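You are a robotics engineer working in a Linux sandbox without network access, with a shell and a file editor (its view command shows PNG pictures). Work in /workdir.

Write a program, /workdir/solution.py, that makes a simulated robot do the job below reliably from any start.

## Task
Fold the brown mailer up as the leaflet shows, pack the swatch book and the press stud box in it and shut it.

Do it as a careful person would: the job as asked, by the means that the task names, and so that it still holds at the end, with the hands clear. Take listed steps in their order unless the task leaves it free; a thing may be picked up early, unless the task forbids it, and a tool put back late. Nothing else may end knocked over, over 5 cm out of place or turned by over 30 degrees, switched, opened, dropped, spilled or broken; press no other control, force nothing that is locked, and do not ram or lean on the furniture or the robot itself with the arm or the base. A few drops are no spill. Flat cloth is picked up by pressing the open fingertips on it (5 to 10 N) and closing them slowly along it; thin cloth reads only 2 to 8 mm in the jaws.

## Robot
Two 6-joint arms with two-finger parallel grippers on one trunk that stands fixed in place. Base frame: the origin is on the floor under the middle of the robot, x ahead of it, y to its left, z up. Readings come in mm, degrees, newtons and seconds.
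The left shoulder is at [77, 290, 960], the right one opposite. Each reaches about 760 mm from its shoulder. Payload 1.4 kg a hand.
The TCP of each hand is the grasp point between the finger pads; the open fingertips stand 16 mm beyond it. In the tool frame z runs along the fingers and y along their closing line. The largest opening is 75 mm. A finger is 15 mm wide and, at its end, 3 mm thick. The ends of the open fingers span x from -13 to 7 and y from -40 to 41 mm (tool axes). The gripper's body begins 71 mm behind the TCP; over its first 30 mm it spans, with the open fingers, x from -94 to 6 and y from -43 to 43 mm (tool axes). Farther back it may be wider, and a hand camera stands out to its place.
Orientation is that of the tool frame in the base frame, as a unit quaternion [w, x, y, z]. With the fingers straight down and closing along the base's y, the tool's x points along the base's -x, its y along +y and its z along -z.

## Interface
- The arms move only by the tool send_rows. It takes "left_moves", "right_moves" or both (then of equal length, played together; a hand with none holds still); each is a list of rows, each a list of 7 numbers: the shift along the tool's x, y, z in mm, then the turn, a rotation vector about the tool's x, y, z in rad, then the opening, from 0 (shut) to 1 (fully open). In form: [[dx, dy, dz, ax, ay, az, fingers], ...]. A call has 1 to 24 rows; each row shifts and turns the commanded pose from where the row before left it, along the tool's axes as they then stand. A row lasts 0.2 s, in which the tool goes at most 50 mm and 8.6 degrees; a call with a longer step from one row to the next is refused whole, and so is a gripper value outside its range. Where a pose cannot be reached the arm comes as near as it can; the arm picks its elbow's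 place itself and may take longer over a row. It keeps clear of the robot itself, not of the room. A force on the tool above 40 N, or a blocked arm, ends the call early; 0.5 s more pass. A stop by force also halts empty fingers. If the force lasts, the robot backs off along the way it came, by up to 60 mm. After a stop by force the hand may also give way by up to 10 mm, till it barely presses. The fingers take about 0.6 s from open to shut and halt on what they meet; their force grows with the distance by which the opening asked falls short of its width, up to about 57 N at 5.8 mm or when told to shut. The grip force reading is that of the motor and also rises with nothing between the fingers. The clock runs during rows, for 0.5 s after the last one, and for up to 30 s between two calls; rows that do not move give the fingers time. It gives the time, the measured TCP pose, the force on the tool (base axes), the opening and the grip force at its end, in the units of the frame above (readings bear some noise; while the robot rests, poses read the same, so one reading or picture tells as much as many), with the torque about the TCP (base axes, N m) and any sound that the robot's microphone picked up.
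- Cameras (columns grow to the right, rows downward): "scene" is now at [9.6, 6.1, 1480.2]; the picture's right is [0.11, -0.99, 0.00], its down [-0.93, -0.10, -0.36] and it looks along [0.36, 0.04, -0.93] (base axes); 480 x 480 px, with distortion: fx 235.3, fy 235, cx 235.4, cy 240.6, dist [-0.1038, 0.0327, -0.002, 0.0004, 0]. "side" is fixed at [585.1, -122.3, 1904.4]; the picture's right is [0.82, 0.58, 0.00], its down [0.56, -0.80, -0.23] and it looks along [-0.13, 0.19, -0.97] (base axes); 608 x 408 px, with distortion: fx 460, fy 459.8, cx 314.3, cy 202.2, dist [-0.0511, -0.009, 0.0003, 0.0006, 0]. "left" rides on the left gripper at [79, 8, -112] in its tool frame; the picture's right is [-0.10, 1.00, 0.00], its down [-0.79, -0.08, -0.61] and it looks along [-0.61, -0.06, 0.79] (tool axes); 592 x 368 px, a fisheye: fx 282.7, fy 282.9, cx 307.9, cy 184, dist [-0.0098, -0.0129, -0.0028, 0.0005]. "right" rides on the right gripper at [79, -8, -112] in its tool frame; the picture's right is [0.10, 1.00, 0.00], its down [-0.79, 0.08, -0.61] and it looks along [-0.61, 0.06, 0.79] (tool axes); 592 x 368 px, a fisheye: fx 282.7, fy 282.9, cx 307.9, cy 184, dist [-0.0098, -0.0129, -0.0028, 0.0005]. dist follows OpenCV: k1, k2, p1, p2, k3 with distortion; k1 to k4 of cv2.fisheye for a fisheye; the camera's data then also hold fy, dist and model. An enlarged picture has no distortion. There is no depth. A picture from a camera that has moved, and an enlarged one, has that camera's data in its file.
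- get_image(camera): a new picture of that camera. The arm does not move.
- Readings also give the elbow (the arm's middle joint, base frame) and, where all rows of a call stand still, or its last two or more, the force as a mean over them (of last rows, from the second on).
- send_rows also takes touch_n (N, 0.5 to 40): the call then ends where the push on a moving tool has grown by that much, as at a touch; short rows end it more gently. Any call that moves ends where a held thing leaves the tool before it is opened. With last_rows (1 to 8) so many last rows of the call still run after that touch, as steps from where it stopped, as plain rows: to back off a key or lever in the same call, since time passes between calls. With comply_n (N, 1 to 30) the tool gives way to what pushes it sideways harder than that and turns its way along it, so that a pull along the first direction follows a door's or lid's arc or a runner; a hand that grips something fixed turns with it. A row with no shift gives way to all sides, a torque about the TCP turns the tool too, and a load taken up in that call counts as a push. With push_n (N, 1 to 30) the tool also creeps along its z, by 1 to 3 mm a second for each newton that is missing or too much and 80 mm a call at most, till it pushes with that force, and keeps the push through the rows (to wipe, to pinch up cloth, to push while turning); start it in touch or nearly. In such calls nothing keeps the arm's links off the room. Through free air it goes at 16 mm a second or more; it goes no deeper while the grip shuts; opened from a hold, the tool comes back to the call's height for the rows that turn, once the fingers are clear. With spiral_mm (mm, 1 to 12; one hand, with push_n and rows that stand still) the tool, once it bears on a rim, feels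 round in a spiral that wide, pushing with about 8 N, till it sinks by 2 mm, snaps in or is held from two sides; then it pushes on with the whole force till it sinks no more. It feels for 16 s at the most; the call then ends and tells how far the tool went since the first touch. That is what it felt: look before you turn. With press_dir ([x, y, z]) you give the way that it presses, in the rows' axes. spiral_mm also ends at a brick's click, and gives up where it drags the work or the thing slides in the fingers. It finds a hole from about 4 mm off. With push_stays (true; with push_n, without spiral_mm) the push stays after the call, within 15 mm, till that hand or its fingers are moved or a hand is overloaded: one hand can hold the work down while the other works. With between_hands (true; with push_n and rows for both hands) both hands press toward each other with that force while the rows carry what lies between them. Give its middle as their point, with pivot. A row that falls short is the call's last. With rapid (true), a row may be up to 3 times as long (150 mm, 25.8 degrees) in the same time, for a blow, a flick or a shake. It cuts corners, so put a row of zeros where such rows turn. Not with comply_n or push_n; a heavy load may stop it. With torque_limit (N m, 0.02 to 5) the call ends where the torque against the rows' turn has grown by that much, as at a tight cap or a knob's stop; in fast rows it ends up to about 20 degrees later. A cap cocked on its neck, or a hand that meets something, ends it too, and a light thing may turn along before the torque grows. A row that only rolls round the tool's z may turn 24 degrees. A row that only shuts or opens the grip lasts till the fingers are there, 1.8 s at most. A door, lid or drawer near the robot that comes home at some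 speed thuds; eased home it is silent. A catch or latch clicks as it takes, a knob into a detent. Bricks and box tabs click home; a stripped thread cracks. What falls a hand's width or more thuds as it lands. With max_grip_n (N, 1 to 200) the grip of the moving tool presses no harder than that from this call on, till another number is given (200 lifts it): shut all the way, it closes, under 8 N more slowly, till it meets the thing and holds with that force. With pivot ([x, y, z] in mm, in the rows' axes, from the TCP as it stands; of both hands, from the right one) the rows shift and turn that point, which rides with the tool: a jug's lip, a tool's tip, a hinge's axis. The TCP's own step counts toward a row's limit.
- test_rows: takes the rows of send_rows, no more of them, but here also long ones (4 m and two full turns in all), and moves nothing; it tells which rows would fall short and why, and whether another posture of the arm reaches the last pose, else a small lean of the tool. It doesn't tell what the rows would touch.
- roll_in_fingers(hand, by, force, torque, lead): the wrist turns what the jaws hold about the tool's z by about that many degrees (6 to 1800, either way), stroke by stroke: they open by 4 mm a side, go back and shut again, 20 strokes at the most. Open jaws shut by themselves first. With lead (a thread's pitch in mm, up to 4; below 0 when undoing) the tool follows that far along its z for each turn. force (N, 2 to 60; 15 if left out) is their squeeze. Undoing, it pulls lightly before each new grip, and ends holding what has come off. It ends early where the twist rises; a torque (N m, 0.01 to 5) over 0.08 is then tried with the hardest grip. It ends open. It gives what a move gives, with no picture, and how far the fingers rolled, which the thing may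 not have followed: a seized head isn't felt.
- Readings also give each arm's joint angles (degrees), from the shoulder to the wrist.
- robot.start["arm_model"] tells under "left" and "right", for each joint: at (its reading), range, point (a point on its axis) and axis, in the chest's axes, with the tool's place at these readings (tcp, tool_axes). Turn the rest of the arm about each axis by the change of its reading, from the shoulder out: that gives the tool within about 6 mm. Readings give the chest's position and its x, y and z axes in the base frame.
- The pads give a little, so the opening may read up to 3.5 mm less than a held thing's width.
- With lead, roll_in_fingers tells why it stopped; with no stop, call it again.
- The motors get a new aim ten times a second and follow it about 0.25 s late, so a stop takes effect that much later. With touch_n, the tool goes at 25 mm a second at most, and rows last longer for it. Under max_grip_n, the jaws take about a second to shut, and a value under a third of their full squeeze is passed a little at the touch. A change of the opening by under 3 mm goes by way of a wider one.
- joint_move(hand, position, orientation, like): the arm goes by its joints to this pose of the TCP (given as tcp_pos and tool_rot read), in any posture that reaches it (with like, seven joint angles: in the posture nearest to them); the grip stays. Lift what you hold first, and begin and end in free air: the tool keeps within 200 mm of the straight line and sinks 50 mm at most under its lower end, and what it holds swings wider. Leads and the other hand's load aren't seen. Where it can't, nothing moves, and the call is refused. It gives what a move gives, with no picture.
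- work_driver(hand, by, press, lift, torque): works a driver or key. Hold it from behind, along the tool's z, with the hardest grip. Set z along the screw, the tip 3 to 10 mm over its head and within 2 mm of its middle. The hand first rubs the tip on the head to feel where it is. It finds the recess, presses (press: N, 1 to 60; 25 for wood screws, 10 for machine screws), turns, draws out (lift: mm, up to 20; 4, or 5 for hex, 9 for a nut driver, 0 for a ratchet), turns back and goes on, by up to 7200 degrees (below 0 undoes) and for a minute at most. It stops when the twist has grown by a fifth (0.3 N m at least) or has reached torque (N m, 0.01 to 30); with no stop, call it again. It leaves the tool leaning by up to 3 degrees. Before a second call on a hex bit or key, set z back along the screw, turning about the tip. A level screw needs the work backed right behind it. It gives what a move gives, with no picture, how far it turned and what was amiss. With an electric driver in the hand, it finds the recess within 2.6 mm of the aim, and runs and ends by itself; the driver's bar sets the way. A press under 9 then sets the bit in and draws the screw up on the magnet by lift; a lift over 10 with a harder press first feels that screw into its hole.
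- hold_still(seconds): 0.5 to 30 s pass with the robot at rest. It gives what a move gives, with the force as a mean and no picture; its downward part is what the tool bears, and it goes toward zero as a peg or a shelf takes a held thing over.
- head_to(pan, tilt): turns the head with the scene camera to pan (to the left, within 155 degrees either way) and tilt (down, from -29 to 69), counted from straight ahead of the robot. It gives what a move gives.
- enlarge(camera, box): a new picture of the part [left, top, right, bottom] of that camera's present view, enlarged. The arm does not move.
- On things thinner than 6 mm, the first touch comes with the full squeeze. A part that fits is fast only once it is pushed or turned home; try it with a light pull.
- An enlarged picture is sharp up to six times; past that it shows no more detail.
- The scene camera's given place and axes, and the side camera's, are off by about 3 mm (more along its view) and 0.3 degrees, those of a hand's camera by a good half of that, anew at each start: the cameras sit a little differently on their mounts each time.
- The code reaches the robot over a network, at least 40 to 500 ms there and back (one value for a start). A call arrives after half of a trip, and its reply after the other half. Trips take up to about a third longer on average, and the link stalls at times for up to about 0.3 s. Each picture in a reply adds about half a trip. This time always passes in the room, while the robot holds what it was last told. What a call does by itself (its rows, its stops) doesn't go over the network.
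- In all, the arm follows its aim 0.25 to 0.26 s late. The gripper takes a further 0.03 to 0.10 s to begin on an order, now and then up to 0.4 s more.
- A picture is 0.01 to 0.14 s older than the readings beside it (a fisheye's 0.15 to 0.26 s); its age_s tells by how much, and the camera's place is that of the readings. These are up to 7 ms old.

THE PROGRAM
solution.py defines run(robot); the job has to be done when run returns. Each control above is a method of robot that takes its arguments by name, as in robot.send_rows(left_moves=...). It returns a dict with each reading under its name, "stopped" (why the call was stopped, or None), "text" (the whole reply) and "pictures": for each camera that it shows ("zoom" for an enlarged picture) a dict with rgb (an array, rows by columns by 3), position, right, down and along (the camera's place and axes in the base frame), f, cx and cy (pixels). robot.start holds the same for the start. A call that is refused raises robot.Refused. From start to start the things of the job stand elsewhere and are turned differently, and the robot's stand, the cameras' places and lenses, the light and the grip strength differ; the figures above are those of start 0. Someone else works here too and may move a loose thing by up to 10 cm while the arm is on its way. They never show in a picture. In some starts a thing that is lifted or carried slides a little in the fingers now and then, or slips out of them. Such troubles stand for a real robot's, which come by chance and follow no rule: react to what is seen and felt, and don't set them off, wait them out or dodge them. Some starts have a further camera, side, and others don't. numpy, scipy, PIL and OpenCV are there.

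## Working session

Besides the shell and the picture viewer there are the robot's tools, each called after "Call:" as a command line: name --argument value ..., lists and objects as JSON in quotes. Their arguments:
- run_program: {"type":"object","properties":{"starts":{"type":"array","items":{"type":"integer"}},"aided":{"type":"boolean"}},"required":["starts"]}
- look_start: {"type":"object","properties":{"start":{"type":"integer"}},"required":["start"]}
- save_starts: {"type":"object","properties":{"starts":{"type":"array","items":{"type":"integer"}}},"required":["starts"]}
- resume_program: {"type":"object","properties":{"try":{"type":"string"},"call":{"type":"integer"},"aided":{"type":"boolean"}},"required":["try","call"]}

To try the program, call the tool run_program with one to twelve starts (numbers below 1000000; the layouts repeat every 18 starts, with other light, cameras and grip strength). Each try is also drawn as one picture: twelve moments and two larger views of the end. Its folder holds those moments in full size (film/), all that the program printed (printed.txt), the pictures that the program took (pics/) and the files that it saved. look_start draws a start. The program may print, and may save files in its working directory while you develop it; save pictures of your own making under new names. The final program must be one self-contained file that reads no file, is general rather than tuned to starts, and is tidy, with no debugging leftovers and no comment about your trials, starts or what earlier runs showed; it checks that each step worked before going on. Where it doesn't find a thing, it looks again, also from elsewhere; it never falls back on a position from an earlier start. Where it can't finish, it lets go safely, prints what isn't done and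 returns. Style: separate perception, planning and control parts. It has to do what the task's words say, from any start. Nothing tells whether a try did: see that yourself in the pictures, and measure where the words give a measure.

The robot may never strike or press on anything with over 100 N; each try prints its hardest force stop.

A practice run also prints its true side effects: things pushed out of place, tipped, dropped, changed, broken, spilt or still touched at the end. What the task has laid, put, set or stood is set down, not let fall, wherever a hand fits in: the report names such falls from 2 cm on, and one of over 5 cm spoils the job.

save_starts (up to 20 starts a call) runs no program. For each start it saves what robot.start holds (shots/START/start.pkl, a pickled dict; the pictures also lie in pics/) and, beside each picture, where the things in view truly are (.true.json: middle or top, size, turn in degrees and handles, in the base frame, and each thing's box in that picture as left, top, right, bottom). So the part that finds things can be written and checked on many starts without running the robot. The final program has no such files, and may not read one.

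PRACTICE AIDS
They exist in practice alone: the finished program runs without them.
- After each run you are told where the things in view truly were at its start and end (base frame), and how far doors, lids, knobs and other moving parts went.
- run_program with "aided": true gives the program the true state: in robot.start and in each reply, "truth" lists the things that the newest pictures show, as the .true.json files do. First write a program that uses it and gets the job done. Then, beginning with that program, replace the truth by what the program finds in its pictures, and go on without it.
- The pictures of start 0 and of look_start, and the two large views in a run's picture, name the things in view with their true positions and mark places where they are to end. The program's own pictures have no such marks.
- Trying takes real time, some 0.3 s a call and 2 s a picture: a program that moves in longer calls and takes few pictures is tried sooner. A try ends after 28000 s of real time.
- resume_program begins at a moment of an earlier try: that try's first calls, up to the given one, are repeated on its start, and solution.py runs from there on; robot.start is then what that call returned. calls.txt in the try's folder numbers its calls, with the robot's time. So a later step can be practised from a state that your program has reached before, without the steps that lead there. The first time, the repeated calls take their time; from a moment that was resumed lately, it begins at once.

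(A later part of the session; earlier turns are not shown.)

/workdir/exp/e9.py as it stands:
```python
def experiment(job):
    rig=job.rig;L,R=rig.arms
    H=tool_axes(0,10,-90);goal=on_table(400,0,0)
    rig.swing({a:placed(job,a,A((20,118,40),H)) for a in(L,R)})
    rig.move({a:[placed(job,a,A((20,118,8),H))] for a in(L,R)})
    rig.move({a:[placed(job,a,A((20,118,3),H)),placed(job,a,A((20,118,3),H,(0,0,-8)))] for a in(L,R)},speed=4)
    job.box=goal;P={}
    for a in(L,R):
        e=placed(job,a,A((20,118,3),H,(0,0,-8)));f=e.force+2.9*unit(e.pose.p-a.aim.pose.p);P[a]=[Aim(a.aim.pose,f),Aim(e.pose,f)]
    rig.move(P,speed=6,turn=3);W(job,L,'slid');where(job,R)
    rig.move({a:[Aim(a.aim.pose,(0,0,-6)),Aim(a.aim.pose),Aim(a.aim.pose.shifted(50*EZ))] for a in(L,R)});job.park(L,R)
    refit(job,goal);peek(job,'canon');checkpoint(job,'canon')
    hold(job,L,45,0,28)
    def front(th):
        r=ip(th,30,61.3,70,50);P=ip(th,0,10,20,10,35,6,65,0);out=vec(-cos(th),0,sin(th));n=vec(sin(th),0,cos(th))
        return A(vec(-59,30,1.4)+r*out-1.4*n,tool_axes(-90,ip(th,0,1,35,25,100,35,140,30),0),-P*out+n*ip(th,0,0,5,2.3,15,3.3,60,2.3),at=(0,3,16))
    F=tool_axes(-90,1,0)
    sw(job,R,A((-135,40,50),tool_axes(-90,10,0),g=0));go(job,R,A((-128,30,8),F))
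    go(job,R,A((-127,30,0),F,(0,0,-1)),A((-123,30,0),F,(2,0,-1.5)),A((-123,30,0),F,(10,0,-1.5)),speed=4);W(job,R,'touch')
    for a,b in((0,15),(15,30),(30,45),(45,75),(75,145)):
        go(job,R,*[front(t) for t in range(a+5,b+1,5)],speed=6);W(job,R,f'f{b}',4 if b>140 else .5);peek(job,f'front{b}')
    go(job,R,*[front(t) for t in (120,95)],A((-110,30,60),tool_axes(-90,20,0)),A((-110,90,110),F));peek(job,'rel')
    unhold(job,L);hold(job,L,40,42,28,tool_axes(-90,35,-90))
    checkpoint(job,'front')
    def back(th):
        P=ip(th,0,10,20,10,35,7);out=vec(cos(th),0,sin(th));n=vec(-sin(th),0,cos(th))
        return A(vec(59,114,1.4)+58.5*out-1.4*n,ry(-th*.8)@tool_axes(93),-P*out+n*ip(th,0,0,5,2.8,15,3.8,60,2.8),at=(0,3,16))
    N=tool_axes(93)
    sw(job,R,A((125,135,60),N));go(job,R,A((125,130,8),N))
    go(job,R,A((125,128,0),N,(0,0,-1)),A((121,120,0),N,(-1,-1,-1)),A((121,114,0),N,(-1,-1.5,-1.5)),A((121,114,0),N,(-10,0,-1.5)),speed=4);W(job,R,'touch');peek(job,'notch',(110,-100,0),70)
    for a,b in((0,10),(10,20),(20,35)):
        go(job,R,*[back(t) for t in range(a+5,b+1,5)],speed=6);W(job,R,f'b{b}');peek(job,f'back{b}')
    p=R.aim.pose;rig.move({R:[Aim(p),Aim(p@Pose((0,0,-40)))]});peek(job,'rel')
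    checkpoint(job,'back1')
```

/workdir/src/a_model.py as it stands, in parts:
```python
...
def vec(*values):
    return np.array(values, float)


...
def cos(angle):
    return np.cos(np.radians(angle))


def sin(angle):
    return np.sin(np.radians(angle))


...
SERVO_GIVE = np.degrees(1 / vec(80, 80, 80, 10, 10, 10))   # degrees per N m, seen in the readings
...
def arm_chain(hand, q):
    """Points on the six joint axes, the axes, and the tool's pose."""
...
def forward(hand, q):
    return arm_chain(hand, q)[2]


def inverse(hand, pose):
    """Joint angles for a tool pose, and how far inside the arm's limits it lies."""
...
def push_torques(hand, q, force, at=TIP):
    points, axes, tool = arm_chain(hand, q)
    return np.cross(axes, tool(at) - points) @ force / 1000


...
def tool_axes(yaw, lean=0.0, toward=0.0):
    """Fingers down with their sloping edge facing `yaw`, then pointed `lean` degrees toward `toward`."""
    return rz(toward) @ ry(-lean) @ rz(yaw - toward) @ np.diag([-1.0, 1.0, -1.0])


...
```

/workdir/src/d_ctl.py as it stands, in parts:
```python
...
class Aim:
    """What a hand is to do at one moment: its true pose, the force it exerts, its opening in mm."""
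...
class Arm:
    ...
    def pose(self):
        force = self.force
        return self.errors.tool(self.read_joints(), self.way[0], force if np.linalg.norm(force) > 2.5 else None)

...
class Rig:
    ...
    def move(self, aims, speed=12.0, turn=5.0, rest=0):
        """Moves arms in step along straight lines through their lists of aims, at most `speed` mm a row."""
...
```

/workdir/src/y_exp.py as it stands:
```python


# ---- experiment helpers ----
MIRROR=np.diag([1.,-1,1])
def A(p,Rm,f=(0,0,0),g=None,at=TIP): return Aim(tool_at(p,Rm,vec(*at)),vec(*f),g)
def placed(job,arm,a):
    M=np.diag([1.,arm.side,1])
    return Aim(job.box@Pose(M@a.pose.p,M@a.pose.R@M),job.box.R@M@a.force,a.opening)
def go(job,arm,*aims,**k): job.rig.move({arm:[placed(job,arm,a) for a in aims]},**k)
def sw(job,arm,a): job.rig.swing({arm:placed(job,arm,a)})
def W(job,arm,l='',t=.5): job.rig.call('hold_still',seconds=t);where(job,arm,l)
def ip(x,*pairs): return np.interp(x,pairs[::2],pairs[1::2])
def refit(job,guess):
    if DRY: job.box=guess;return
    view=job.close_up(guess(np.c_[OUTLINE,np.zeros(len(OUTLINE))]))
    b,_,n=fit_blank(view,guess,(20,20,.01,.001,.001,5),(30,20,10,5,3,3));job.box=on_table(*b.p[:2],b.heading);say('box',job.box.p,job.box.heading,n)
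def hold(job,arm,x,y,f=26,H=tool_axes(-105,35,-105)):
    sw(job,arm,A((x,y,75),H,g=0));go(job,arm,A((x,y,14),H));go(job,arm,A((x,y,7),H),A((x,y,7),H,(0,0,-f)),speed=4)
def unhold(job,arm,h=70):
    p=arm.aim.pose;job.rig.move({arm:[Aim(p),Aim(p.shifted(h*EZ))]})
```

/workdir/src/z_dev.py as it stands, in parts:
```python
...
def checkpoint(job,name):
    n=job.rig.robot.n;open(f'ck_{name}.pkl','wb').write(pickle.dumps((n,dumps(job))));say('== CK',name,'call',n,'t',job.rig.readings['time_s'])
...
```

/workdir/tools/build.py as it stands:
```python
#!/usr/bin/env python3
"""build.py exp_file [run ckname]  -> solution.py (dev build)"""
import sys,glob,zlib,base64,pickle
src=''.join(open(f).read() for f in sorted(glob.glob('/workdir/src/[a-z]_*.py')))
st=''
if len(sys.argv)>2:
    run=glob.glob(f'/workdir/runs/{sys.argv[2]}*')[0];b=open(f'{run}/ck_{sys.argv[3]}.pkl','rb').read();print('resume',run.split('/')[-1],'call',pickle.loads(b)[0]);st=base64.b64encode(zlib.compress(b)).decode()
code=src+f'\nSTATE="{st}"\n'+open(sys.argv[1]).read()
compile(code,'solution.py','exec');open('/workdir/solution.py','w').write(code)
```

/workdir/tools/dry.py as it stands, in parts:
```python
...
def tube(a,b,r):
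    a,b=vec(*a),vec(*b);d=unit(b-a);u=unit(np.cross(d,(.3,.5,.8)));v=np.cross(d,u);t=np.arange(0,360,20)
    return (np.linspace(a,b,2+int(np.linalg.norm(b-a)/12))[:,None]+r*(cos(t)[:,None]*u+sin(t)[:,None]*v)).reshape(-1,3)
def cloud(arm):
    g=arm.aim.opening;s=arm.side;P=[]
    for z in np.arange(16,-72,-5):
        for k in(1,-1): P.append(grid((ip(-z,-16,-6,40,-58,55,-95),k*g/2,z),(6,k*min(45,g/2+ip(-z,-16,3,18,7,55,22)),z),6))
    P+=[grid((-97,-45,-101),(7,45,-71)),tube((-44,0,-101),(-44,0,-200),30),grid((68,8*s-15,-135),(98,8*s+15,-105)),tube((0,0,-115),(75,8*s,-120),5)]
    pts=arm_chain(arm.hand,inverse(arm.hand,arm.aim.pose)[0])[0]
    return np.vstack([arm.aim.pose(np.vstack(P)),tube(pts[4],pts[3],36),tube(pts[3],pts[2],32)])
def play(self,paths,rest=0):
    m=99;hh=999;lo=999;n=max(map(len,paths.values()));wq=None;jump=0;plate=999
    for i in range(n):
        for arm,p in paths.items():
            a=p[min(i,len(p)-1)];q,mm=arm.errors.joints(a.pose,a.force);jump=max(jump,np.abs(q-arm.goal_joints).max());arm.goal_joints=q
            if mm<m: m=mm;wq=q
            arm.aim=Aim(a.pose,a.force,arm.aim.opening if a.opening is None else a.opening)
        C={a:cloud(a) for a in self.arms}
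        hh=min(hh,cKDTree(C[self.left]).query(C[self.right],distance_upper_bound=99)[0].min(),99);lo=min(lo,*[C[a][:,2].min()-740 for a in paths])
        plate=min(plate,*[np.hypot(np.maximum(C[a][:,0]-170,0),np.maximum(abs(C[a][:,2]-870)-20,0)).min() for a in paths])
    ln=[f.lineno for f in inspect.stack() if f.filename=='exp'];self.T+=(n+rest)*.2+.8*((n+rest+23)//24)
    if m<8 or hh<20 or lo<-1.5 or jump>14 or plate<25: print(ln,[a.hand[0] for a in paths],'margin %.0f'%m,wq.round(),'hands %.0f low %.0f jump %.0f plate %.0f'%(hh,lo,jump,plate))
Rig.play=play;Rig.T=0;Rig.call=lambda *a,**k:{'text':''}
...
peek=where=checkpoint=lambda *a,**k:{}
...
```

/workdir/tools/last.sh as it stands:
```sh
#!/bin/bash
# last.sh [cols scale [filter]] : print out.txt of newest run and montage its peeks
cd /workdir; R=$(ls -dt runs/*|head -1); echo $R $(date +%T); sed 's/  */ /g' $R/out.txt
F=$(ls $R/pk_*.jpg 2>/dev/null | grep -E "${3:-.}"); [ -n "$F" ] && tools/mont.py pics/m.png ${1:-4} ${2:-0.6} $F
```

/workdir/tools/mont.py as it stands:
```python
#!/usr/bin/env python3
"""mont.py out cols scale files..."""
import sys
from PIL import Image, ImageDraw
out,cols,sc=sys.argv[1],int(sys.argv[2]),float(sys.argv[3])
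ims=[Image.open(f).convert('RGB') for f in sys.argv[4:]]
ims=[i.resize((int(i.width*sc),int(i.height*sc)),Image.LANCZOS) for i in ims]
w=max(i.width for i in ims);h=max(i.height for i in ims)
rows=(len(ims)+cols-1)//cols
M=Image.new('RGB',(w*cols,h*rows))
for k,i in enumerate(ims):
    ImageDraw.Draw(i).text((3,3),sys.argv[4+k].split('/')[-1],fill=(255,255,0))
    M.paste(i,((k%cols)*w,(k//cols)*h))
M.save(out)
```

Call:
resume_program --try "013_start13" --call 49 --aided true

```text
start 13: the program ran to its end; ended at 131 s after 17 calls; force stops 1, the hardest at 40 N; side effects: mailer is still touched; picture: runs/015_start13/film.png
truly, at the start (base frame, mm): brown mailer middle [373.0, 2.0, 741.0], turned -81.0 degrees; swatch book middle [355.0, 390.0, 748.0], turned 65.0 degrees; brown mailer inside top [377.0, 2.0, 743.0], turned -81.0 degrees; press stud box middle [308.0, -296.0, 749.0], turned 6.0 degrees; brown mailer left wall top middle [347.0, 168.0, 741.0], turned to 0.0 degrees (shut 90.0, open 0.0); brown mailer left inner wall middle [342.0, 200.0, 741.0], turned to 0.0 degrees (shut 90.0, open 0.0); brown mailer left outer wall middle [353.0, 134.0, 741.0], turned to -0.0 degrees (shut 90.0, open 0.0); brown mailer left back ear middle [441.0, 140.0, 741.0], turned to 0.0 degrees (shut 90.0, open 0.0); brown mailer left front ear middle [267.0, 113.0, 741.0], turned to -0.0 degrees (shut 90.0, open 0.0); brown mailer right front ear middle [305.0, -136.0, 741.0], turned to -0.0 degrees (shut 90.0, open 0.0); brown mailer right outer wall middle [394.0, -131.0, 741.0], turned to -0.0 degrees (shut 90.0, open 0.0); brown mailer right wall top middle [399.0, -164.0, 741.0], turned to 0.0 degrees (shut 90.0, open 0.0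); brown mailer front wall middle [285.0, -12.0, 741.0], turned to 0.0 degrees (shut 90.0, open 0.0); brown mailer left lid wing middle [532.0, 142.0, 741.0], turned to 0.0 degrees (shut 90.0, open 0.0); brown mailer right inner wall middle [404.0, -197.0, 741.0], turned to 0.0 degrees (shut 90.0, open 0.0); brown mailer back wall middle [462.0, 15.0, 741.0], turned to -0.0 degrees (shut 90.0, open 0.0)
truly, at the end (base frame, mm): brown mailer middle [395.0, 0.0, 741.0], turned -83.0 degrees; swatch book middle [355.0, 390.0, 748.0], turned 65.0 degrees; brown mailer inside top [399.0, 0.0, 743.0], turned -83.0 degrees; press stud box middle [308.0, -296.0, 749.0], turned 6.0 degrees; brown mailer front wall middle [306.0, -11.0, 742.0], turned to 0.2 degrees (shut 90.0, open 0.0); brown mailer back wall middle [484.0, 10.0, 741.0], turned to 0.0 degrees (shut 90.0, open 0.0); brown mailer right front ear middle [322.0, -136.0, 742.0], turned to 0.0 degrees (shut 90.0, open 0.0); brown mailer left back ear middle [468.0, 135.0, 742.0], turned to 0.0 degrees (shut 90.0, open 0.0); brown mailer left outer wall middle [379.0, 133.0, 742.0], turned to 0.4 degrees (shut 90.0, open 0.0); brown mailer lid middle [571.0, 20.0, 741.0], turned to 0.0 degrees (shut 90.0, open 0.0); brown mailer right back ear middle [497.0, -116.0, 742.0], turned to 0.2 degrees (shut 90.0, open 0.0); brown mailer right outer wall middle [410.0, -134.0, 742.0], turned to 0.1 degrees (shut 90.0, open 0.0); brown mailer left front ear middle [293.0, 115.0, 742.0], turned to 0.0 degrees (shut 90.0, open 0.0); brown mailer left wall top middle [375.0, 166.0, 742.0], turned to 0.0 degrees (shut 90.0, open 0.0); brown mailer left lid wing middle [559.0, 134.0, 742.0], turned to 0.0 degrees (shut 90.0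, open 0.0); brown mailer right wall top middle [414.0, -167.0, 742.0], turned to 0.0 degrees (shut 90.0, open 0.0)
truly, parts that move: brown mailer left wall top turns from 90 (shut) to 0 (open) degrees: 0 at the start, 0 to 0.1 on the way, 0 at the end; brown mailer left inner wall turns from 90 (shut) to 0 (open) degrees: 0 at the start, 0 to 0 on the way, 0 at the end; brown mailer left outer wall turns from 90 (shut) to 0 (open) degrees: -0 at the start, -0 to 0.4 on the way, 0.4 at the end; brown mailer left back ear turns from 90 (shut) to 0 (open) degrees: 0 at the start, 0 to 0 on the way, 0 at the end; brown mailer left front ear turns from 90 (shut) to 0 (open) degrees: -0 at the start, -0 to -0 on the way, 0 at the end; brown mailer right front ear turns from 90 (shut) to 0 (open) degrees: -0 at the start, -0 to -0 on the way, 0 at the end; brown mailer right outer wall turns from 90 (shut) to 0 (open) degrees: -0 at the start, -0 to 0.1 on the way, 0.1 at the end; brown mailer right wall top turns from 90 (shut) to 0 (open) degrees: 0 at the start, 0 to 0 on the way, 0 at the end
```

```bash
cd /workdir && tools/last.sh 6 0.5
```

```text
runs/015_start13 15:41:39
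 l slid tip [ 3. 117.6 4.3] err [-17. -0.4 1.3] F [ 5.2 -0.3 -8.3] w 0.0
 r tip [ 24.8 -117.2 4.1] err [4.8 0.8 1.1] F [-3. -1.5 -7.1] w 0.0
box [392.9 -1.7 740. ] 4.75 215
[58] canon box d[-4. 2. 1.] a0 t0 
== CK canon call 58 t 111.3
 r touch tip [-124.9 -30. -0.4] err [-1.9 -0. -0.4] F [10.3 0.9 -0.9] w 0.0
 # 66 send_rows stopped in row 4 (left hand): the force on the tool passed its limit at 40 N (the readings are from after the stop); the commanded pose is now the measured one {'stops so far': '1, the hardest at 40 N', 'stopped in row 4 (left hand)': 'the force on the tool passed its limit at 40 N (the readings are from after the stop); the commanded pose is now the measured one'} []
on.py", line 743, in run
 experiment(job)
 ~~~~~~~~~~^^^^^
 File "solution.py", line 769, in experiment
 go(job,R,*[front(t) for t in range(a+5,b+1,5)],speed=6);W(job,R,f'f{b}',4 if b>140 else .5);peek(job,f'front{b}')
 ~~^^^^^^^^^^^^^^^^^^^^^^^^^^^^^^^^^^^^^^^^^^^^^^^^^^^^^
 File "solution.py", line 669, in go
 def go(job,arm,*aims,**k): job.rig.move({arm:[placed(job,arm,a) for a in aims]},**k)
 ~~~~~~~~~~~~^^^^^^^^^^^^^^^^^^^^^^^^^^^^^^^^^^^^^^^^^^^^^
 File "solution.py", line 590, in move
 self.play(paths, rest)
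 ~~~~~~~~~^^^^^^^^^^^^^
 File "solution.py", line 576, in play
 raise Failure(f"a move was stopped: {reply['stopped']}")
<run_path>.Failure: a move was stopped: stopped in row 4 (left hand): the force on the tool passed its limit at 40 N (the readings are from after the stop); the commanded pose is now the measured one
```

```bash
cd /workdir && cat > tools/log.py <<'E'
#!/usr/bin/env python3
import pickle,sys,glob
L=pickle.load(open(glob.glob(f'/workdir/runs/{sys.argv[1]}*')[0]+'/log.pkl','rb'))
for n,a,k,r in L:
    if int(sys.argv[2])<=n<=int(sys.argv[3]) and 'left_tcp_pos' in r: print(n,a[:4],r['time_s'],*[(r[h+'_tcp_pos'],r.get(h+'_mean force',r[h+'_contact_force'])) for h in('left','right')])
E
chmod +x tools/log.py; tools/log.py 015 52 66; tools/log.py 014 52 70 | cut -c1-70 | grep hold; tools/log.py 013 42 46 | cut -c1-70;  tools/log.py 010 44 66 | cut -c1-70 | grep hold
```

```text
52 send 102.3 ([386.3, 123.6, 759.4], [1.1, 0.6, 9.8]) ([423.2, -117.0, 759.0], [0.6, 0.6, 10.7])
53 send 104.4 ([404.0, 124.8, 760.3], [-6.0, -0.3, 8.4]) ([417.6, -121.0, 759.3], [3.6, 2.0, 8.1])
54 hold 105.6 ([404.2, 124.7, 760.3], [-5.24, 0.31, 8.35]) ([417.5, -120.9, 759.3], [3.04, 1.5, 7.12])
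55 send 108.3 ([413.8, 122.5, 810.7], [-0.9, -0.2, -0.2]) ([416.0, -119.0, 810.7], [0.7, -0.4, -0.5])
56 send 111.3 ([267.1, 385.5, 956.8], [-0.2, -1.3, 0.2]) ([270.0, -384.3, 960.3], [1.2, -0.6, 0.6])
59 send 115.4 ([433.6, 20.2, 828.6], [-1.8, 0.5, 1.1]) ([268.9, -384.3, 959.7], [0.4, 0.5, 0.2])
60 send 117.3 ([433.1, 18.5, 768.0], [-0.2, 0.4, 0.5]) ([268.9, -384.3, 959.7], [0.9, -0.6, 1.2])
61 send 120.8 ([427.5, 26.2, 749.6], [-1.1, -0.3, 30.3]) ([268.7, -384.3, 959.6], [0.7, 0.4, 0.0])
62 send 124.1 ([427.5, 26.5, 749.6], [-1.1, -0.3, 29.3]) ([255.7, -52.8, 803.5], [0.0, 0.5, 0.0])
63 send 125.6 ([427.5, 26.5, 749.6], [-0.7, 0.6, 30.3]) ([261.6, -44.1, 762.0], [-1.5, -0.1, 0.6])
64 send 128.1 ([428.0, 26.6, 749.5], [-1.3, 1.1, 28.8]) ([271.9, -38.5, 756.0], [-11.6, -2.9, 1.0])
65 hold 129.3 ([427.8, 26.6, 749.5], [-1.02, 0.73, 29.25]) ([271.9, -38.6, 755.9], [-10.18, -1.76, 0.91])
66 send 130.6 ([433.5, 18.5, 759.8], [-0.4, 0.0, 0.2]) ([267.5, -40.2, 762.2], [0.1, -0.5, 0.3])
55 hold 111.2 ([417.1, 27.8, 749.3], [-0.99, 0.56, 27.38]) ([272.9, -7
57 hold 113.3 ([417.1, 27.8, 749.3], [-1.11, 0.73, 27.88]) ([273.2, -7
60 hold 115.8 ([417.2, 27.8, 749.3], [-0.98, 0.85, 27.83]) ([273.8, -7
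63 hold 118.6 ([417.2, 27.8, 749.3], [-1.02, 0.96, 27.68]) ([273.9, -7
66 hold 121.4 ([417.3, 27.8, 749.3], [-1.16, 0.86, 27.97]) ([274.3, -7
69 hold 124.3 ([417.3, 27.8, 749.3], [-1.76, 0.76, 28.06]) ([311.6, -5
42 send 83.4 ([362.3, 52.6, 784.1], [-0.6, 0.8, 0.1]) ([268.7, -384.7,
43 send 86.5 ([391.0, 11.1, 760.0], [1.3, -0.4, 11.5]) ([268.6, -384.7
44 send 88.1 ([416.0, 11.5, 759.9], [-3.4, -0.1, 10.0]) ([268.5, -384.
45 hold 89.3 ([415.9, 11.4, 760.0], [-3.24, -0.28, 9.11]) ([268.5, -38
46 send 91.8 ([416.2, 10.5, 816.1], [0.4, 0.2, -1.3]) ([268.4, -384.7,
47 hold 95.0 ([358.9, 70.7, 754.4], [-1.23, 0.79, 22.45]) ([411.3, -23
49 hold 98.0 ([358.9, 70.7, 754.4], [-1.21, 0.93, 22.14]) ([409.7, -23
52 hold 101.4 ([358.9, 70.7, 754.4], [-1.39, 1.35, 21.9]) ([406.3, -23
55 hold 105.8 ([358.9, 70.7, 754.4], [-1.25, 0.87, 21.83]) ([409.7, -2
58 hold 109.4 ([358.9, 70.7, 754.4], [-1.41, 0.78, 21.85]) ([413.7, -2
62 hold 115.0 ([358.8, 74.3, 754.6], [-2.04, 2.55, 23.4]) ([412.1, -17
65 hold 117.8 ([359.0, 74.7, 754.9], [-1.73, 2.13, 23.07]) ([411.5, -1
```

```bash
cd /workdir && python3 - <<'E'
import re
s=open('exp/e9.py').read()
s=s.replace("f=e.force+2.9*unit","f=e.force+4.0*unit").replace("hold(job,L,45,0,28)","hold(job,L,45,-10,21)").replace("hold(job,L,40,42,28,","hold(job,L,35,40,23,")
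s=s.replace("    go(job,R,A((-127,30,0)","    brace(job,L,(-6,0,-21))\n    go(job,R,A((-127,30,0)").replace("    go(job,R,A((125,128,0)","    brace(job,L,(4,0,-23))\n    go(job,R,A((125,128,0)")
s=s.replace("for a,b in((0,15),(15,30)","for a,b in((0,5),(5,10),(10,20),(20,30)")
open('exp/e9.py','w').write(s)
E
cat >> src/y_exp.py <<'E'
def brace(job,arm,f): job.rig.move({arm:[Aim(arm.aim.pose,job.box.R@(vec(*f)*(1,arm.side,1)))]})
E
tools/build.py exp/e9.py 013 canon
```

```text
resume 013_start13 call 49
```

Call:
resume_program --try "013_start13" --call 49 --aided true

```text
start 13: the program ran to its end; ended at 181 s after 48 calls; force stops 1, the hardest at 40 N; side effects: mailer is still touched; picture: runs/016_start13/film.png
truly, at the start (base frame, mm): brown mailer middle [373.0, 2.0, 741.0], turned -81.0 degrees; swatch book middle [355.0, 390.0, 748.0], turned 65.0 degrees; brown mailer inside top [377.0, 2.0, 743.0], turned -81.0 degrees; press stud box middle [308.0, -296.0, 749.0], turned 6.0 degrees; brown mailer left wall top middle [347.0, 168.0, 741.0], turned to 0.0 degrees (shut 90.0, open 0.0); brown mailer left inner wall middle [342.0, 200.0, 741.0], turned to 0.0 degrees (shut 90.0, open 0.0); brown mailer left outer wall middle [353.0, 134.0, 741.0], turned to -0.0 degrees (shut 90.0, open 0.0); brown mailer left back ear middle [441.0, 140.0, 741.0], turned to 0.0 degrees (shut 90.0, open 0.0); brown mailer left front ear middle [267.0, 113.0, 741.0], turned to -0.0 degrees (shut 90.0, open 0.0); brown mailer right front ear middle [305.0, -136.0, 741.0], turned to -0.0 degrees (shut 90.0, open 0.0); brown mailer right outer wall middle [394.0, -131.0, 741.0], turned to -0.0 degrees (shut 90.0, open 0.0); brown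 mailer right wall top middle [399.0, -164.0, 741.0], turned to 0.0 degrees (shut 90.0, open 0.0); brown mailer front wall middle [285.0, -12.0, 741.0], turned to 0.0 degrees (shut 90.0, open 0.0); brown mailer left lid wing middle [532.0, 142.0, 741.0], turned to 0.0 degrees (shut 90.0, open 0.0); brown mailer right inner wall middle [404.0, -197.0, 741.0], turned to 0.0 degrees (shut 90.0, open 0.0); brown mailer back wall middle [462.0, 15.0, 741.0], turned to -0.0 degrees (shut 90.0, open 0.0)
truly, at the end (base frame, mm): brown mailer middle [397.0, -1.0, 741.0], turned -87.0 degrees; swatch book middle [355.0, 390.0, 748.0], turned 65.0 degrees; brown mailer inside top [401.0, -1.0, 743.0], turned -87.0 degrees; press stud box middle [308.0, -296.0, 749.0], turned 6.0 degrees; brown mailer right back ear middle [491.0, -123.0, 742.0], turned to 0.0 degrees (shut 90.0, open 0.0); brown mailer back wall middle [486.0, 3.0, 741.0], turned to 0.0 degrees (shut 90.0, open 0.0); brown mailer right lid wing middle [580.0, -107.0, 742.0], turned to 0.1 degrees (shut 90.0, open 0.0); brown mailer right outer wall middle [403.0, -135.0, 742.0], turned to 0.0 degrees (shut 90.0, open 0.0); brown mailer left outer wall middle [391.0, 133.0, 742.0], turned to 0.1 degrees (shut 90.0, open 0.0); brown mailer left back ear middle [479.0, 129.0, 742.0], turned to 0.1 degrees (shut 90.0, open 0.0); brown mailer right wall top middle [404.0, -168.0, 742.0], turned to 0.0 degrees (shut 90.0, open 0.0); brown mailer right inner wall middle [406.0, -202.0, 742.0], turned to -0.0 degrees (shut 90.0, open 0.0); brown mailer left wall top middle [389.0, 167.0, 742.0], turned to 0.1 degrees (shut 90.0, open 0.0); brown mailer front wall middle [308.0, -5.0, 742.0], turned to 0.1 degrees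 (shut 90.0, open 0.0); brown mailer left front ear middle [303.0, 121.0, 742.0], turned to 0.2 degrees (shut 90.0, open 0.0); brown mailer lid middle [574.0, 7.0, 742.0], turned to 0.0 degrees (shut 90.0, open 0.0)
truly, parts that move: brown mailer left wall top turns from 90 (shut) to 0 (open) degrees: 0 at the start, 0 to 0.1 on the way, 0.1 at the end; brown mailer left inner wall turns from 90 (shut) to 0 (open) degrees: 0 at the start, 0 to 0 on the way, -0 at the end; brown mailer left outer wall turns from 90 (shut) to 0 (open) degrees: -0 at the start, -0 to 0.4 on the way, 0.1 at the end; brown mailer left back ear turns from 90 (shut) to 0 (open) degrees: 0 at the start, 0 to 0.1 on the way, 0.1 at the end; brown mailer left front ear turns from 90 (shut) to 0 (open) degrees: -0 at the start, -0 to 0.2 on the way, 0.2 at the end; brown mailer right front ear turns from 90 (shut) to 0 (open) degrees: -0 at the start, -0 to 0.2 on the way, 0.2 at the end; brown mailer right outer wall turns from 90 (shut) to 0 (open) degrees: -0 at the start, -0 to 0.4 on the way, 0 at the end; brown mailer right wall top turns from 90 (shut) to 0 (open) degrees: 0 at the start, 0 to 0.1 on the way, 0 at the end
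```

```bash
cd /workdir && tools/last.sh 6 0.5
```

```text
runs/016_start13 15:50:33
 l slid tip [ 16.1 116.4 4.2] err [-3.9 -1.6 1.2] F [ 5.8 -0.6 -8.8] w 0.0
 r tip [ 18.1 -119.2 4.1] err [-1.9 -1.2 1.1] F [-3.7 -1.4 -7.6] w 0.0
box [395.3 -2. 740. ] 0.92 214
[58] canon box d[-3. 2. 2.] a0 t0 
== CK canon call 58 t 111.1
 # 65 send_rows None {'right hand out of reach, approached as far as the arm can': 'row 9 (row 9: the arm would meet the other arm; short by 9.0 mm and 2.0 degrees)'} []
 r touch tip [-125.2 -28.6 -0.1] err [-2.2 1.4 -0.1] F [ 9.9 0. -2.2] w 0.0
 r f5 tip [-121.6 -28.7 5.6] err [1.5 1.3 0.5] F [ 7.6 -0.5 1.9] w 0.0
[69] front5 box d[-3. 2. 2.] a0 t0 F=5
 r f10 tip [-121.5 -28.4 10.6] err [1.1 1.6 0.4] F [ 8.1 -0.7 2.2] w 0.0
[72] front10 box d[-3. 2. 2.] a0 t1 F=8
 r f20 tip [-120.2 -29. 18.3] err [-0.2 1. -2. ] F [ 7.8 -0.4 1.7] w 0.0
[75] front20 box d[-3. 2. 4.] a0 t3 B=3 F=10
 r f30 tip [-82.6 -19.4 47. ] err [33. 10.6 17.3] F [-0.5 -0.5 0. ] w 0.0
[78] front30 box d[-3. 2. 1.] a0 t0 
 r f45 tip [-87.8 -24.4 46.8] err [15.2 5.6 7.4] F [ 0.1 -0. 0.8] w 0.0
[81] front45 box d[-3. 2. 1.] a0 t0 
 r f75 tip [-71.7 -26.9 52.9] err [4.2 3.1 5.1] F [ 0. 0.4 -0.2] w 0.0
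[84] front75 box d[-3. 2. 1.] a0 t0 
 r f145 tip [-28.2 -32.1 22.5] err [-6.8 -2.1 -7.2] F [ 0.7 0.5 -0.4] w 0.0
[87] front145 box d[-3. 2. 1.] a0 t0 
[89] rel box d[-3. 2. 1.] a0 t0 
== CK front call 93 t 169.2
 # 97 send_rows stopped in row 12 (left hand): the force on the tool passed its limit at 40 N (the readings are from after the stop); the commanded pose is now the measured one {'stops so far': '1, the hardest at 40 N', 'stopped in row 12 (left hand)': 'the force on the tool passed its limit at 40 N (the readings are from after the stop); the commanded pose is now the measured one'} []
A((121,120,0),N,(-1,-1,-1)),A((121,114,0),N,(-1,-1.5,-1.5)),A((121,114,0),N,(-10,0,-1.5)),speed=4);W(job,R,'touch');peek(job,'notch',(110,-100,0),70)
 ~~^^^^^^^^^^^^^^^^^^^^^^^^^^^^^^^^^^^^^^^^^^^^^^^^^^^^^^^^^^^^^^^^^^^^^^^^^^^^^^^^^^^^^^^^^^^^^^^^^^^^^^^^^^^^^^^^^^^^^^^^^^^^^^^^^^^
 File "solution.py", line 669, in go
 def go(job,arm,*aims,**k): job.rig.move({arm:[placed(job,arm,a) for a in aims]},**k)
 ~~~~~~~~~~~~^^^^^^^^^^^^^^^^^^^^^^^^^^^^^^^^^^^^^^^^^^^^^
 File "solution.py", line 590, in move
 self.play(paths, rest)
 ~~~~~~~~~^^^^^^^^^^^^^
 File "solution.py", line 576, in play
 raise Failure(f"a move was stopped: {reply['stopped']}")
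<run_path>.Failure: a move was stopped: stopped in row 12 (left hand): the force on the tool passed its limit at 40 N (the readings are from after the stop); the commanded pose is now the measured one
```

```bash
cd /workdir && tools/log.py 016 93 97; tools/log.py 016 63 66; python3 -c "
import pickle,glob
L=pickle.load(open(glob.glob('runs/016*')[0]+'/log.pkl','rb'))
n,a,k,r=L[-1];print(r['text']);import numpy as np;np.set_printoptions(precision=2,suppress=True);print(np.array(k['right_moves'])[-6:]);print(L[-2][3]['left_joint angles'],L[-2][3]['left_moment'])"; ls runs/016*/film
```

```text
93 send 169.2 ([418.2, 60.7, 753.4], [-2.0, 0.5, 26.4]) ([275.9, -96.2, 866.8], [0.2, -0.3, -0.1])
94 send 174.7 ([418.0, 60.5, 753.4], [-1.6, 0.8, 25.7]) ([511.6, -132.9, 808.2], [-2.6, 0.1, -1.2])
95 send 176.4 ([418.0, 60.5, 753.4], [-2.3, 1.0, 26.4]) ([511.8, -129.4, 759.1], [0.5, -1.0, 2.8])
96 send 177.5 ([423.0, 58.5, 755.3], [-5.5, -0.2, 25.0]) ([511.9, -129.4, 759.1], [0.0, -0.3, 2.8])
97 send 180.6 ([420.8, 53.1, 759.4], [-0.1, -0.4, -0.4]) ([491.0, -114.7, 760.2], [-0.2, 0.9, 0.8])
63 send 125.1 ([434.7, 10.1, 755.6], [-1.1, 1.4, 23.5]) ([261.8, -34.3, 762.9], [0.2, 0.4, -0.3])
64 send 126.4 ([429.8, 11.2, 754.4], [4.4, 2.1, 24.0]) ([262.0, -34.6, 762.8], [-0.3, 0.0, 0.5])
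65 send 128.9 ([429.9, 11.3, 754.3], [4.5, -0.3, 23.2]) ([270.9, -30.7, 756.2], [-9.8, -0.3, 1.6])
66 hold 130.1 ([429.9, 11.3, 754.3], [4.57, 0.54, 23.18]) ([270.9, -30.7, 756.2], [-9.86, -0.16, 2.25])
time_s: 180.6
left_tcp_pos: [420.8, 53.1, 759.4]
left_tool_rot: [0.194, 0.639, 0.705, -0.24]
left_contact_force: [-0.1, -0.4, -0.4]
left_moment: [-0.01, -0.01, -0.02]
left_width: 0.0
left_grip_force: 0.0
left_joint angles: [26.5, 43.2, 0.0, 100.4, 20.4, 57.4, -53.1]
left_elbow: [240.0, 210.2, 1152.1]
right_tcp_pos: [491.0, -114.7, 760.2]
right_tool_rot: [-0.058, 0.719, 0.692, -0.034]
right_contact_force: [-0.2, 0.9, 0.8]
right_moment: [0.03, -0.07, 0.01]
right_width: 0.0
right_grip_force: 41.9
right_joint angles: [16.7, 59.1, 0.0, 67.5, 59.9, 86.0, 108.7]
right_elbow: [296.0, -229.1, 1095.1]
right joints allow a turn about the tool's z of: [0.0, -90.0]
chest position: [-0.1, 0.0, 960.0]
chest axes: [[1.0, 0.0, 0.0], [0.0, 1.0, 0.0], [0.0, 0.0, 1.0]]
head pan, tilt: [0.1, 60.0]
stops so far: 1, the hardest at 40 N
stopped in row 12 (left hand): the force on the tool passed its limit at 40 N (the readings are from after the stop); the commanded pose is now the measured one
[[  3.44  -1.56   6.2    0.01  -0.    -0.     0.  ]
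 [  2.97  -3.05   4.8    0.01  -0.    -0.     0.  ]
 [ -5.36 -20.8    6.44   0.08  -0.02  -0.01   0.  ]
 [ -5.09 -20.41   6.45   0.08  -0.02  -0.01   0.  ]
 [ -4.82 -20.02   6.44   0.08  -0.02  -0.01   0.  ]
 [ -4.56 -19.63   6.4    0.08  -0.02  -0.01   0.  ]]
[26.4, 43.5, 0.0, 100.6, 20.2, 59.2, -53.5] [-0.06, 0.02, -0.04]
00_95s.png
01_102s.png
02_108s.png
03_115s.png
04_123s.png
05_130s.png
06_137s.png
07_145s.png
08_154s.png
09_163s.png
10_175s.png
11_181s.png
```

```bash
cd /workdir && tools/mont.py pics/m.png 3 1.0 runs/016*/film/10_175s.png runs/016*/film/11_181s.png runs/016*/pk_075_front20.jpg
```

```text
(no output)
```

View /workdir/pics/m.png

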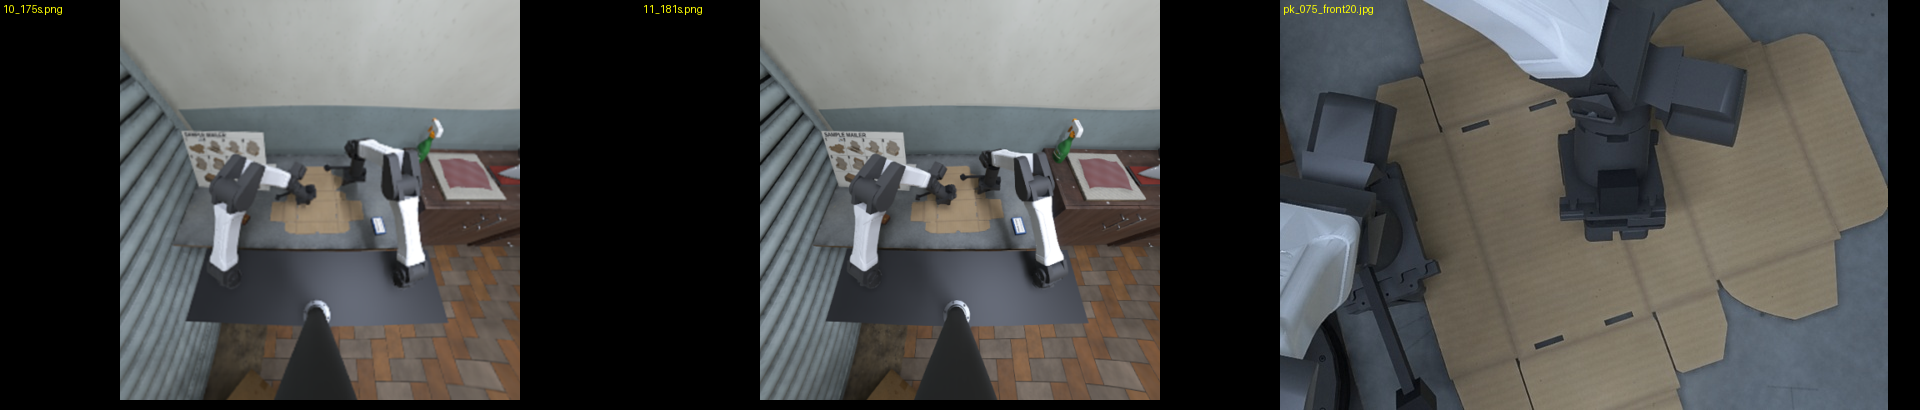

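```bash
cd /workdir
python3 - <<'E'
s=open('tools/dry.py').read()
s=s.replace("def cloud(arm):","def cloud(arm,pose=None):\n    pose=pose or arm.aim.pose")
s=s.replace("pts=arm_chain(arm.hand,inverse(arm.hand,arm.aim.pose)[0])[0]","pts,ax,_=arm_chain(arm.hand,inverse(arm.hand,pose)[0])")
s=s.replace("[arm.aim.pose(np.vstack(P)),","[pose(np.vstack(P)),tube(pts[4],pts[4]+ax[4]*s*95,30),")
s=s.replace("jump=max(jump,np.abs(q-arm.goal_joints).max());arm.goal_joints=q","jump=max(jump,np.abs(q-arm.goal_joints).max());arm.goal_joints=q;arm.command=forward(arm.hand,q+SERVO_GIVE*push_torques(arm.hand,q,a.force))")
s=s.replace("        plate=min(","        hc=min(hc,cKDTree(cloud(self.left,self.left.command)).query(cloud(self.right,self.right.command),distance_upper_bound=99)[0].min(),99)\n        plate=min(").replace("m=99;hh=999","m=99;hc=hh=999")
s=s.replace("hh<20 or","hh<15 or hc<20 or").replace("'hands %.0f low","'hands %.0f cmd %.0f low").replace("%(hh,lo","%(hh,hc,lo")
open('tools/dry.py','w').write(s)
E
tools/dry.py exp/e9.py 013 canon | head -5
cat > exp/e10.py <<'E'
def experiment(job):
    rig=job.rig;L,R=rig.arms
    hold(job,L,12,-15,17,tool_axes(-25,50,-115))
    Y=62
    def front(th):
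        r=ip(th,30,61.3,70,50);P=ip(th,0,7.5,25,7.5,40,5,65,0);out=vec(-cos(th),0,sin(th));n=vec(sin(th),0,cos(th))
        return A(vec(-59,Y,1.4)+r*out-1.4*n,tool_axes(-90,ip(th,0,1,35,25,100,30,140,30),0),-P*out+n*ip(th,0,0,5,2.3,15,3.2,60,2.8),at=(0,3,16))
    F=tool_axes(-90,1,0)
    sw(job,R,A((-135,Y,50),tool_axes(-90,10,0),g=0));go(job,R,A((-128,Y,8),F))
    brace(job,L,(-4.5,0,-17))
    go(job,R,A((-127,Y,0),F,(0,0,-1)),A((-123,Y,0),F,(2,0,-1.5)),A((-123,Y,0),F,(7,0,-1.5)),speed=4);W(job,R,'touch')
    for a,b in((0,15),(15,30),(30,45),(45,75),(75,95)):
        go(job,R,*[front(t) for t in range(a+5,b+1,5)],speed=6);W(job,R,f'f{b}');peek(job,f'front{b}')
    go(job,R,*[front(t) for t in (80,65)],A((-125,Y,45),tool_axes(-90,20,0)),A((-125,90,110),F));peek(job,'rel')
    brace(job,L,(0,0,-17))
    checkpoint(job,'front')
    def ear(th):
        out=vec(0,cos(th),sin(th));n=vec(0,-sin(th),cos(th))
        return A(vec(86,100,1.4)+55*out-1.4*n,tool_axes(0,1+th*.6,-90),-3.5*out+n*ip(th,0,0,5,.6),at=(0,-3,16))
    E=tool_axes(0,1,-90)
    sw(job,R,A((86,200,90),E));go(job,R,A((86,166,8),E))
    go(job,R,A((86,164,0),E,(0,0,-1)),A((86,158,0),E,(0,-1.5,-1.5)),A((86,158,0),E,(0,-3.5,-1.5)),speed=4);W(job,R,'touch')
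    go(job,R,*[ear(t) for t in range(5,23,5)],speed=4);W(job,R,'ear');peek(job,'ear',(90,-110,10),90)
    go(job,R,A((86,156,19),E),A((100,175,40),E));peek(job,'rel',(90,-110,10),90)
    S=tool_axes(0,77,-90);at=(0,40.5,16)
    go(job,R,A((108,172,25),S,g=75,at=at),A((108,168,5),S,at=at));W(job,R,'spat');peek(job,'spat',(90,-160,10),130)
    go(job,R,A((108,165,0),S,(0,0,-1),at=at),A((108,110,0),S,(0,-1.5,-1),at=at),speed=6);W(job,R,'in');peek(job,'in',(90,-160,10),130)
    go(job,R,A((108,85,0),S,(0,-3,0),at=at),speed=6);W(job,R,'in');peek(job,'in2',(90,-160,10),130)
    go(job,R,A((108,80,10),S,(0,-2,3),at=at),speed=4);W(job,R,'up');peek(job,'up',(90,-160,10),130)
    go(job,R,A((104,80,28),S,(0,0,3),at=at),speed=4);W(job,R,'up');peek(job,'up2',(90,-160,10),130)
    checkpoint(job,'back1')
E
tools/dry.py exp/e10.py 016 canon && tools/build.py exp/e10.py 016 canon
```

```text
[19] ['l'] margin 38 [ 30.  56.  77.  41.  56. -68.] hands 63 cmd 19 low 4 jump 0 plate 206
[20] ['r'] margin 51 [ 56.  39. 105.  37.  88. -34.] hands 65 cmd 1 low -0 jump 0 plate 55
[22] ['r'] margin 54 [ 56.  39. 106.  34.  90. -34.] hands 67 cmd 2 low 2 jump 1 plate 53
[22] ['r'] margin 57 [ 58.  36. 109.  31.  95. -32.] hands 70 cmd 3 low 10 jump 3 plate 47
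[22] ['r'] margin 59 [ 59.  35. 111.  29.  98. -31.] hands 73 cmd 5 low 15 jump 3 plate 37
[13] ['r'] margin 49 [ 60.  25. 126.  18. 106. -32.] hands 96 cmd 81 low 20 jump 3 plate 24
[13] ['r'] margin 48 [ 61.  25. 127.  16. 109. -31.] hands 99 cmd 97 low 32 jump 3 plate 23
[14] ['r'] margin 36 [ 49.  17. 112.  52.  88. -41.] hands 90 cmd 83 low 44 jump 5 plate 17
[26] ['r'] margin 4 [ -5.  85.  35.  84.  12. -23.] hands 99 cmd 99 low 5 jump 10 plate 172
[27] ['r'] margin 7 [ -4.  87.  37.  78.  12. -20.] hands 72 cmd 99 low 0 jump 4 plate 172
dry ok, time 53
resume 016_start13 call 58
```

Call:
resume_program --try "016_start13" --call 58 --aided true

```text
start 13: the program ran to its end; ended at 184 s after 50 calls; force stops 0; side effects: mailer is still touched; picture: runs/017_start13/film.png
truly, at the start (base frame, mm): brown mailer middle [373.0, 2.0, 741.0], turned -81.0 degrees; swatch book middle [355.0, 390.0, 748.0], turned 65.0 degrees; brown mailer inside top [377.0, 2.0, 743.0], turned -81.0 degrees; press stud box middle [308.0, -296.0, 749.0], turned 6.0 degrees; brown mailer left wall top middle [347.0, 168.0, 741.0], turned to 0.0 degrees (shut 90.0, open 0.0); brown mailer left inner wall middle [342.0, 200.0, 741.0], turned to 0.0 degrees (shut 90.0, open 0.0); brown mailer left outer wall middle [353.0, 134.0, 741.0], turned to -0.0 degrees (shut 90.0, open 0.0); brown mailer left back ear middle [441.0, 140.0, 741.0], turned to 0.0 degrees (shut 90.0, open 0.0); brown mailer left front ear middle [267.0, 113.0, 741.0], turned to -0.0 degrees (shut 90.0, open 0.0); brown mailer right front ear middle [305.0, -136.0, 741.0], turned to -0.0 degrees (shut 90.0, open 0.0); brown mailer right outer wall middle [394.0, -131.0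, 741.0], turned to -0.0 degrees (shut 90.0, open 0.0); brown mailer right wall top middle [399.0, -164.0, 741.0], turned to 0.0 degrees (shut 90.0, open 0.0); brown mailer front wall middle [285.0, -12.0, 741.0], turned to 0.0 degrees (shut 90.0, open 0.0); brown mailer left lid wing middle [532.0, 142.0, 741.0], turned to 0.0 degrees (shut 90.0, open 0.0); brown mailer right inner wall middle [404.0, -197.0, 741.0], turned to 0.0 degrees (shut 90.0, open 0.0); brown mailer back wall middle [462.0, 15.0, 741.0], turned to -0.0 degrees (shut 90.0, open 0.0)
truly, at the end (base frame, mm): brown mailer middle [392.0, 0.0, 741.0], turned -89.0 degrees; swatch book middle [355.0, 390.0, 748.0], turned 65.0 degrees; brown mailer inside top [396.0, 0.0, 743.0], turned -89.0 degrees; press stud box middle [308.0, -296.0, 749.0], turned 6.0 degrees; brown mailer back wall middle [481.0, 2.0, 741.0], turned to 0.0 degrees (shut 90.0, open 0.0); brown mailer right back ear middle [482.0, -124.0, 741.0], turned to 0.0 degrees (shut 90.0, open 0.0); brown mailer front wall middle [302.0, -2.0, 741.0], turned to 0.0 degrees (shut 90.0, open 0.0); brown mailer right lid wing middle [572.0, -111.0, 742.0], turned to 0.0 degrees (shut 90.0, open 0.0); brown mailer right outer wall middle [394.0, -134.0, 742.0], turned to 0.1 degrees (shut 90.0, open 0.0); brown mailer lid middle [569.0, 4.0, 741.0], turned to -0.0 degrees (shut 90.0, open 0.0); brown mailer left outer wall middle [389.0, 134.0, 742.0], turned to 0.1 degrees (shut 90.0, open 0.0); brown mailer left back ear middle [477.0, 128.0, 742.0], turned to 0.0 degrees (shut 90.0, open 0.0); brown mailer right wall top middle [395.0, -168.0, 742.0], turned to 0.1 degrees (shut 90.0, open 0.0); brown mailer right front ear middle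 [306.0, -128.0, 742.0], turned to 0.0 degrees (shut 90.0, open 0.0); brown mailer left front ear middle [301.0, 125.0, 742.0], turned to 0.0 degrees (shut 90.0, open 0.0); brown mailer left wall top middle [388.0, 168.0, 742.0], turned to 0.1 degrees (shut 90.0, open 0.0)
truly, parts that move: brown mailer left wall top turns from 90 (shut) to 0 (open) degrees: 0 at the start, 0 to 0.1 on the way, 0.1 at the end; brown mailer left inner wall turns from 90 (shut) to 0 (open) degrees: 0 at the start, 0 to 0 on the way, 0 at the end; brown mailer left outer wall turns from 90 (shut) to 0 (open) degrees: -0 at the start, -0 to 0.1 on the way, 0.1 at the end; brown mailer left back ear turns from 90 (shut) to 0 (open) degrees: 0 at the start, 0 to 0.1 on the way, 0 at the end; brown mailer left front ear turns from 90 (shut) to 0 (open) degrees: -0 at the start, -0 to -0 on the way, 0 at the end; brown mailer right front ear turns from 90 (shut) to 0 (open) degrees: -0 at the start, -0 to -0 on the way, 0 at the end; brown mailer right outer wall turns from 90 (shut) to 0 (open) degrees: -0 at the start, -0 to 0.1 on the way, 0.1 at the end; brown mailer right wall top turns from 90 (shut) to 0 (open) degrees: 0 at the start, 0 to 0.1 on the way, 0.1 at the end
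```

```bash
cd /workdir && tools/last.sh 5 0.6
```

```text
runs/017_start13 15:56:07
 r touch tip [-125.2 -61.4 -0.2] err [-2.2 0.6 -0.2] F [ 8.8 0.3 -2.5] w 0.0
 r f15 tip [-73.4 -45.9 35.5] err [48.1 16.1 20.2] F [0.2 0.1 0.1] w 0.0
[69] front15 box d[-3. 2. 1.] a0 t0 
 r f30 tip [-77.6 -49.3 48.9] err [38. 12.7 19.1] F [-0.8 -0.7 0.4] w 0.0
[72] front30 box d[-3. 2. 1.] a0 t0 
 r f45 tip [-78.5 -54.2 53.8] err [24.6 7.8 14.3] F [ 0.2 -0.2 0.6] w 0.0
[75] front45 box d[-3. 2. 1.] a0 t0 
 r f75 tip [-59.7 -57.2 57.7] err [16.3 4.8 9.7] F [ 0.7 0.4 -0.4] w 0.0
[78] front75 box d[-3. 2. 1.] a0 t0 
 r f95 tip [-44.7 -57.9 58. ] err [14. 4.1 8.2] F [ 0.5 0.6 -0. ] w 0.0
[81] front95 box d[-3. 2. 1.] a0 t0 
[83] rel box d[-3. 2. 1.] a0 t0 
== CK front call 84 t 148.6
 r touch tip [ 85.8 -158.2 -0.1] err [-0.2 -0.2 -0.1] F [ 1.6 4.2 -1.5] w 0.0
 r ear tip [ 87.6 -138.3 18.5] err [ 1.6 16.8 0.2] F [-1.5 0.2 0.5] w 0.0
[91] ear box d[-3. 2. 1.] a0 t0 
[93] rel box d[-3. 2. 1.] a0 t0 
 r spat tip [ 110.6 -160.9 44.1] err [ 2.6 -2. -0.4] F [-0.5 1.1 -1.9] w 74.8
[96] spat box d[-3. 2. 1.] a0 t0 
 r in tip [ 114.2 -103.5 46.3] err [ 6.2 -2.6 6.8] F [-1.6 2.1 -2.1] w 74.6
[99] in box d[-3. 2. 1.] a0 t0 
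 r in tip [111.9 -74. 46.7] err [3.9 1.9 7.2] F [-0.5 1.3 -1.3] w 74.8
[102] in2 box d[-3. 2. 1.] a0 t0 
 r up tip [108.1 -66.4 67. ] err [ 0.1 4.4 17.6] F [-1. 0.5 0.8] w 74.8
[105] up box d[-3. 2. 1.] a0 t0 
 r up tip [105. -68.3 84.2] err [ 1. 2.6 16.7] F [-1.1 -0.1 0.5] w 74.8
[108] up2 box d[-3. 2. 1.] a0 t0 
== CK back1 call 108 t 183.1
```

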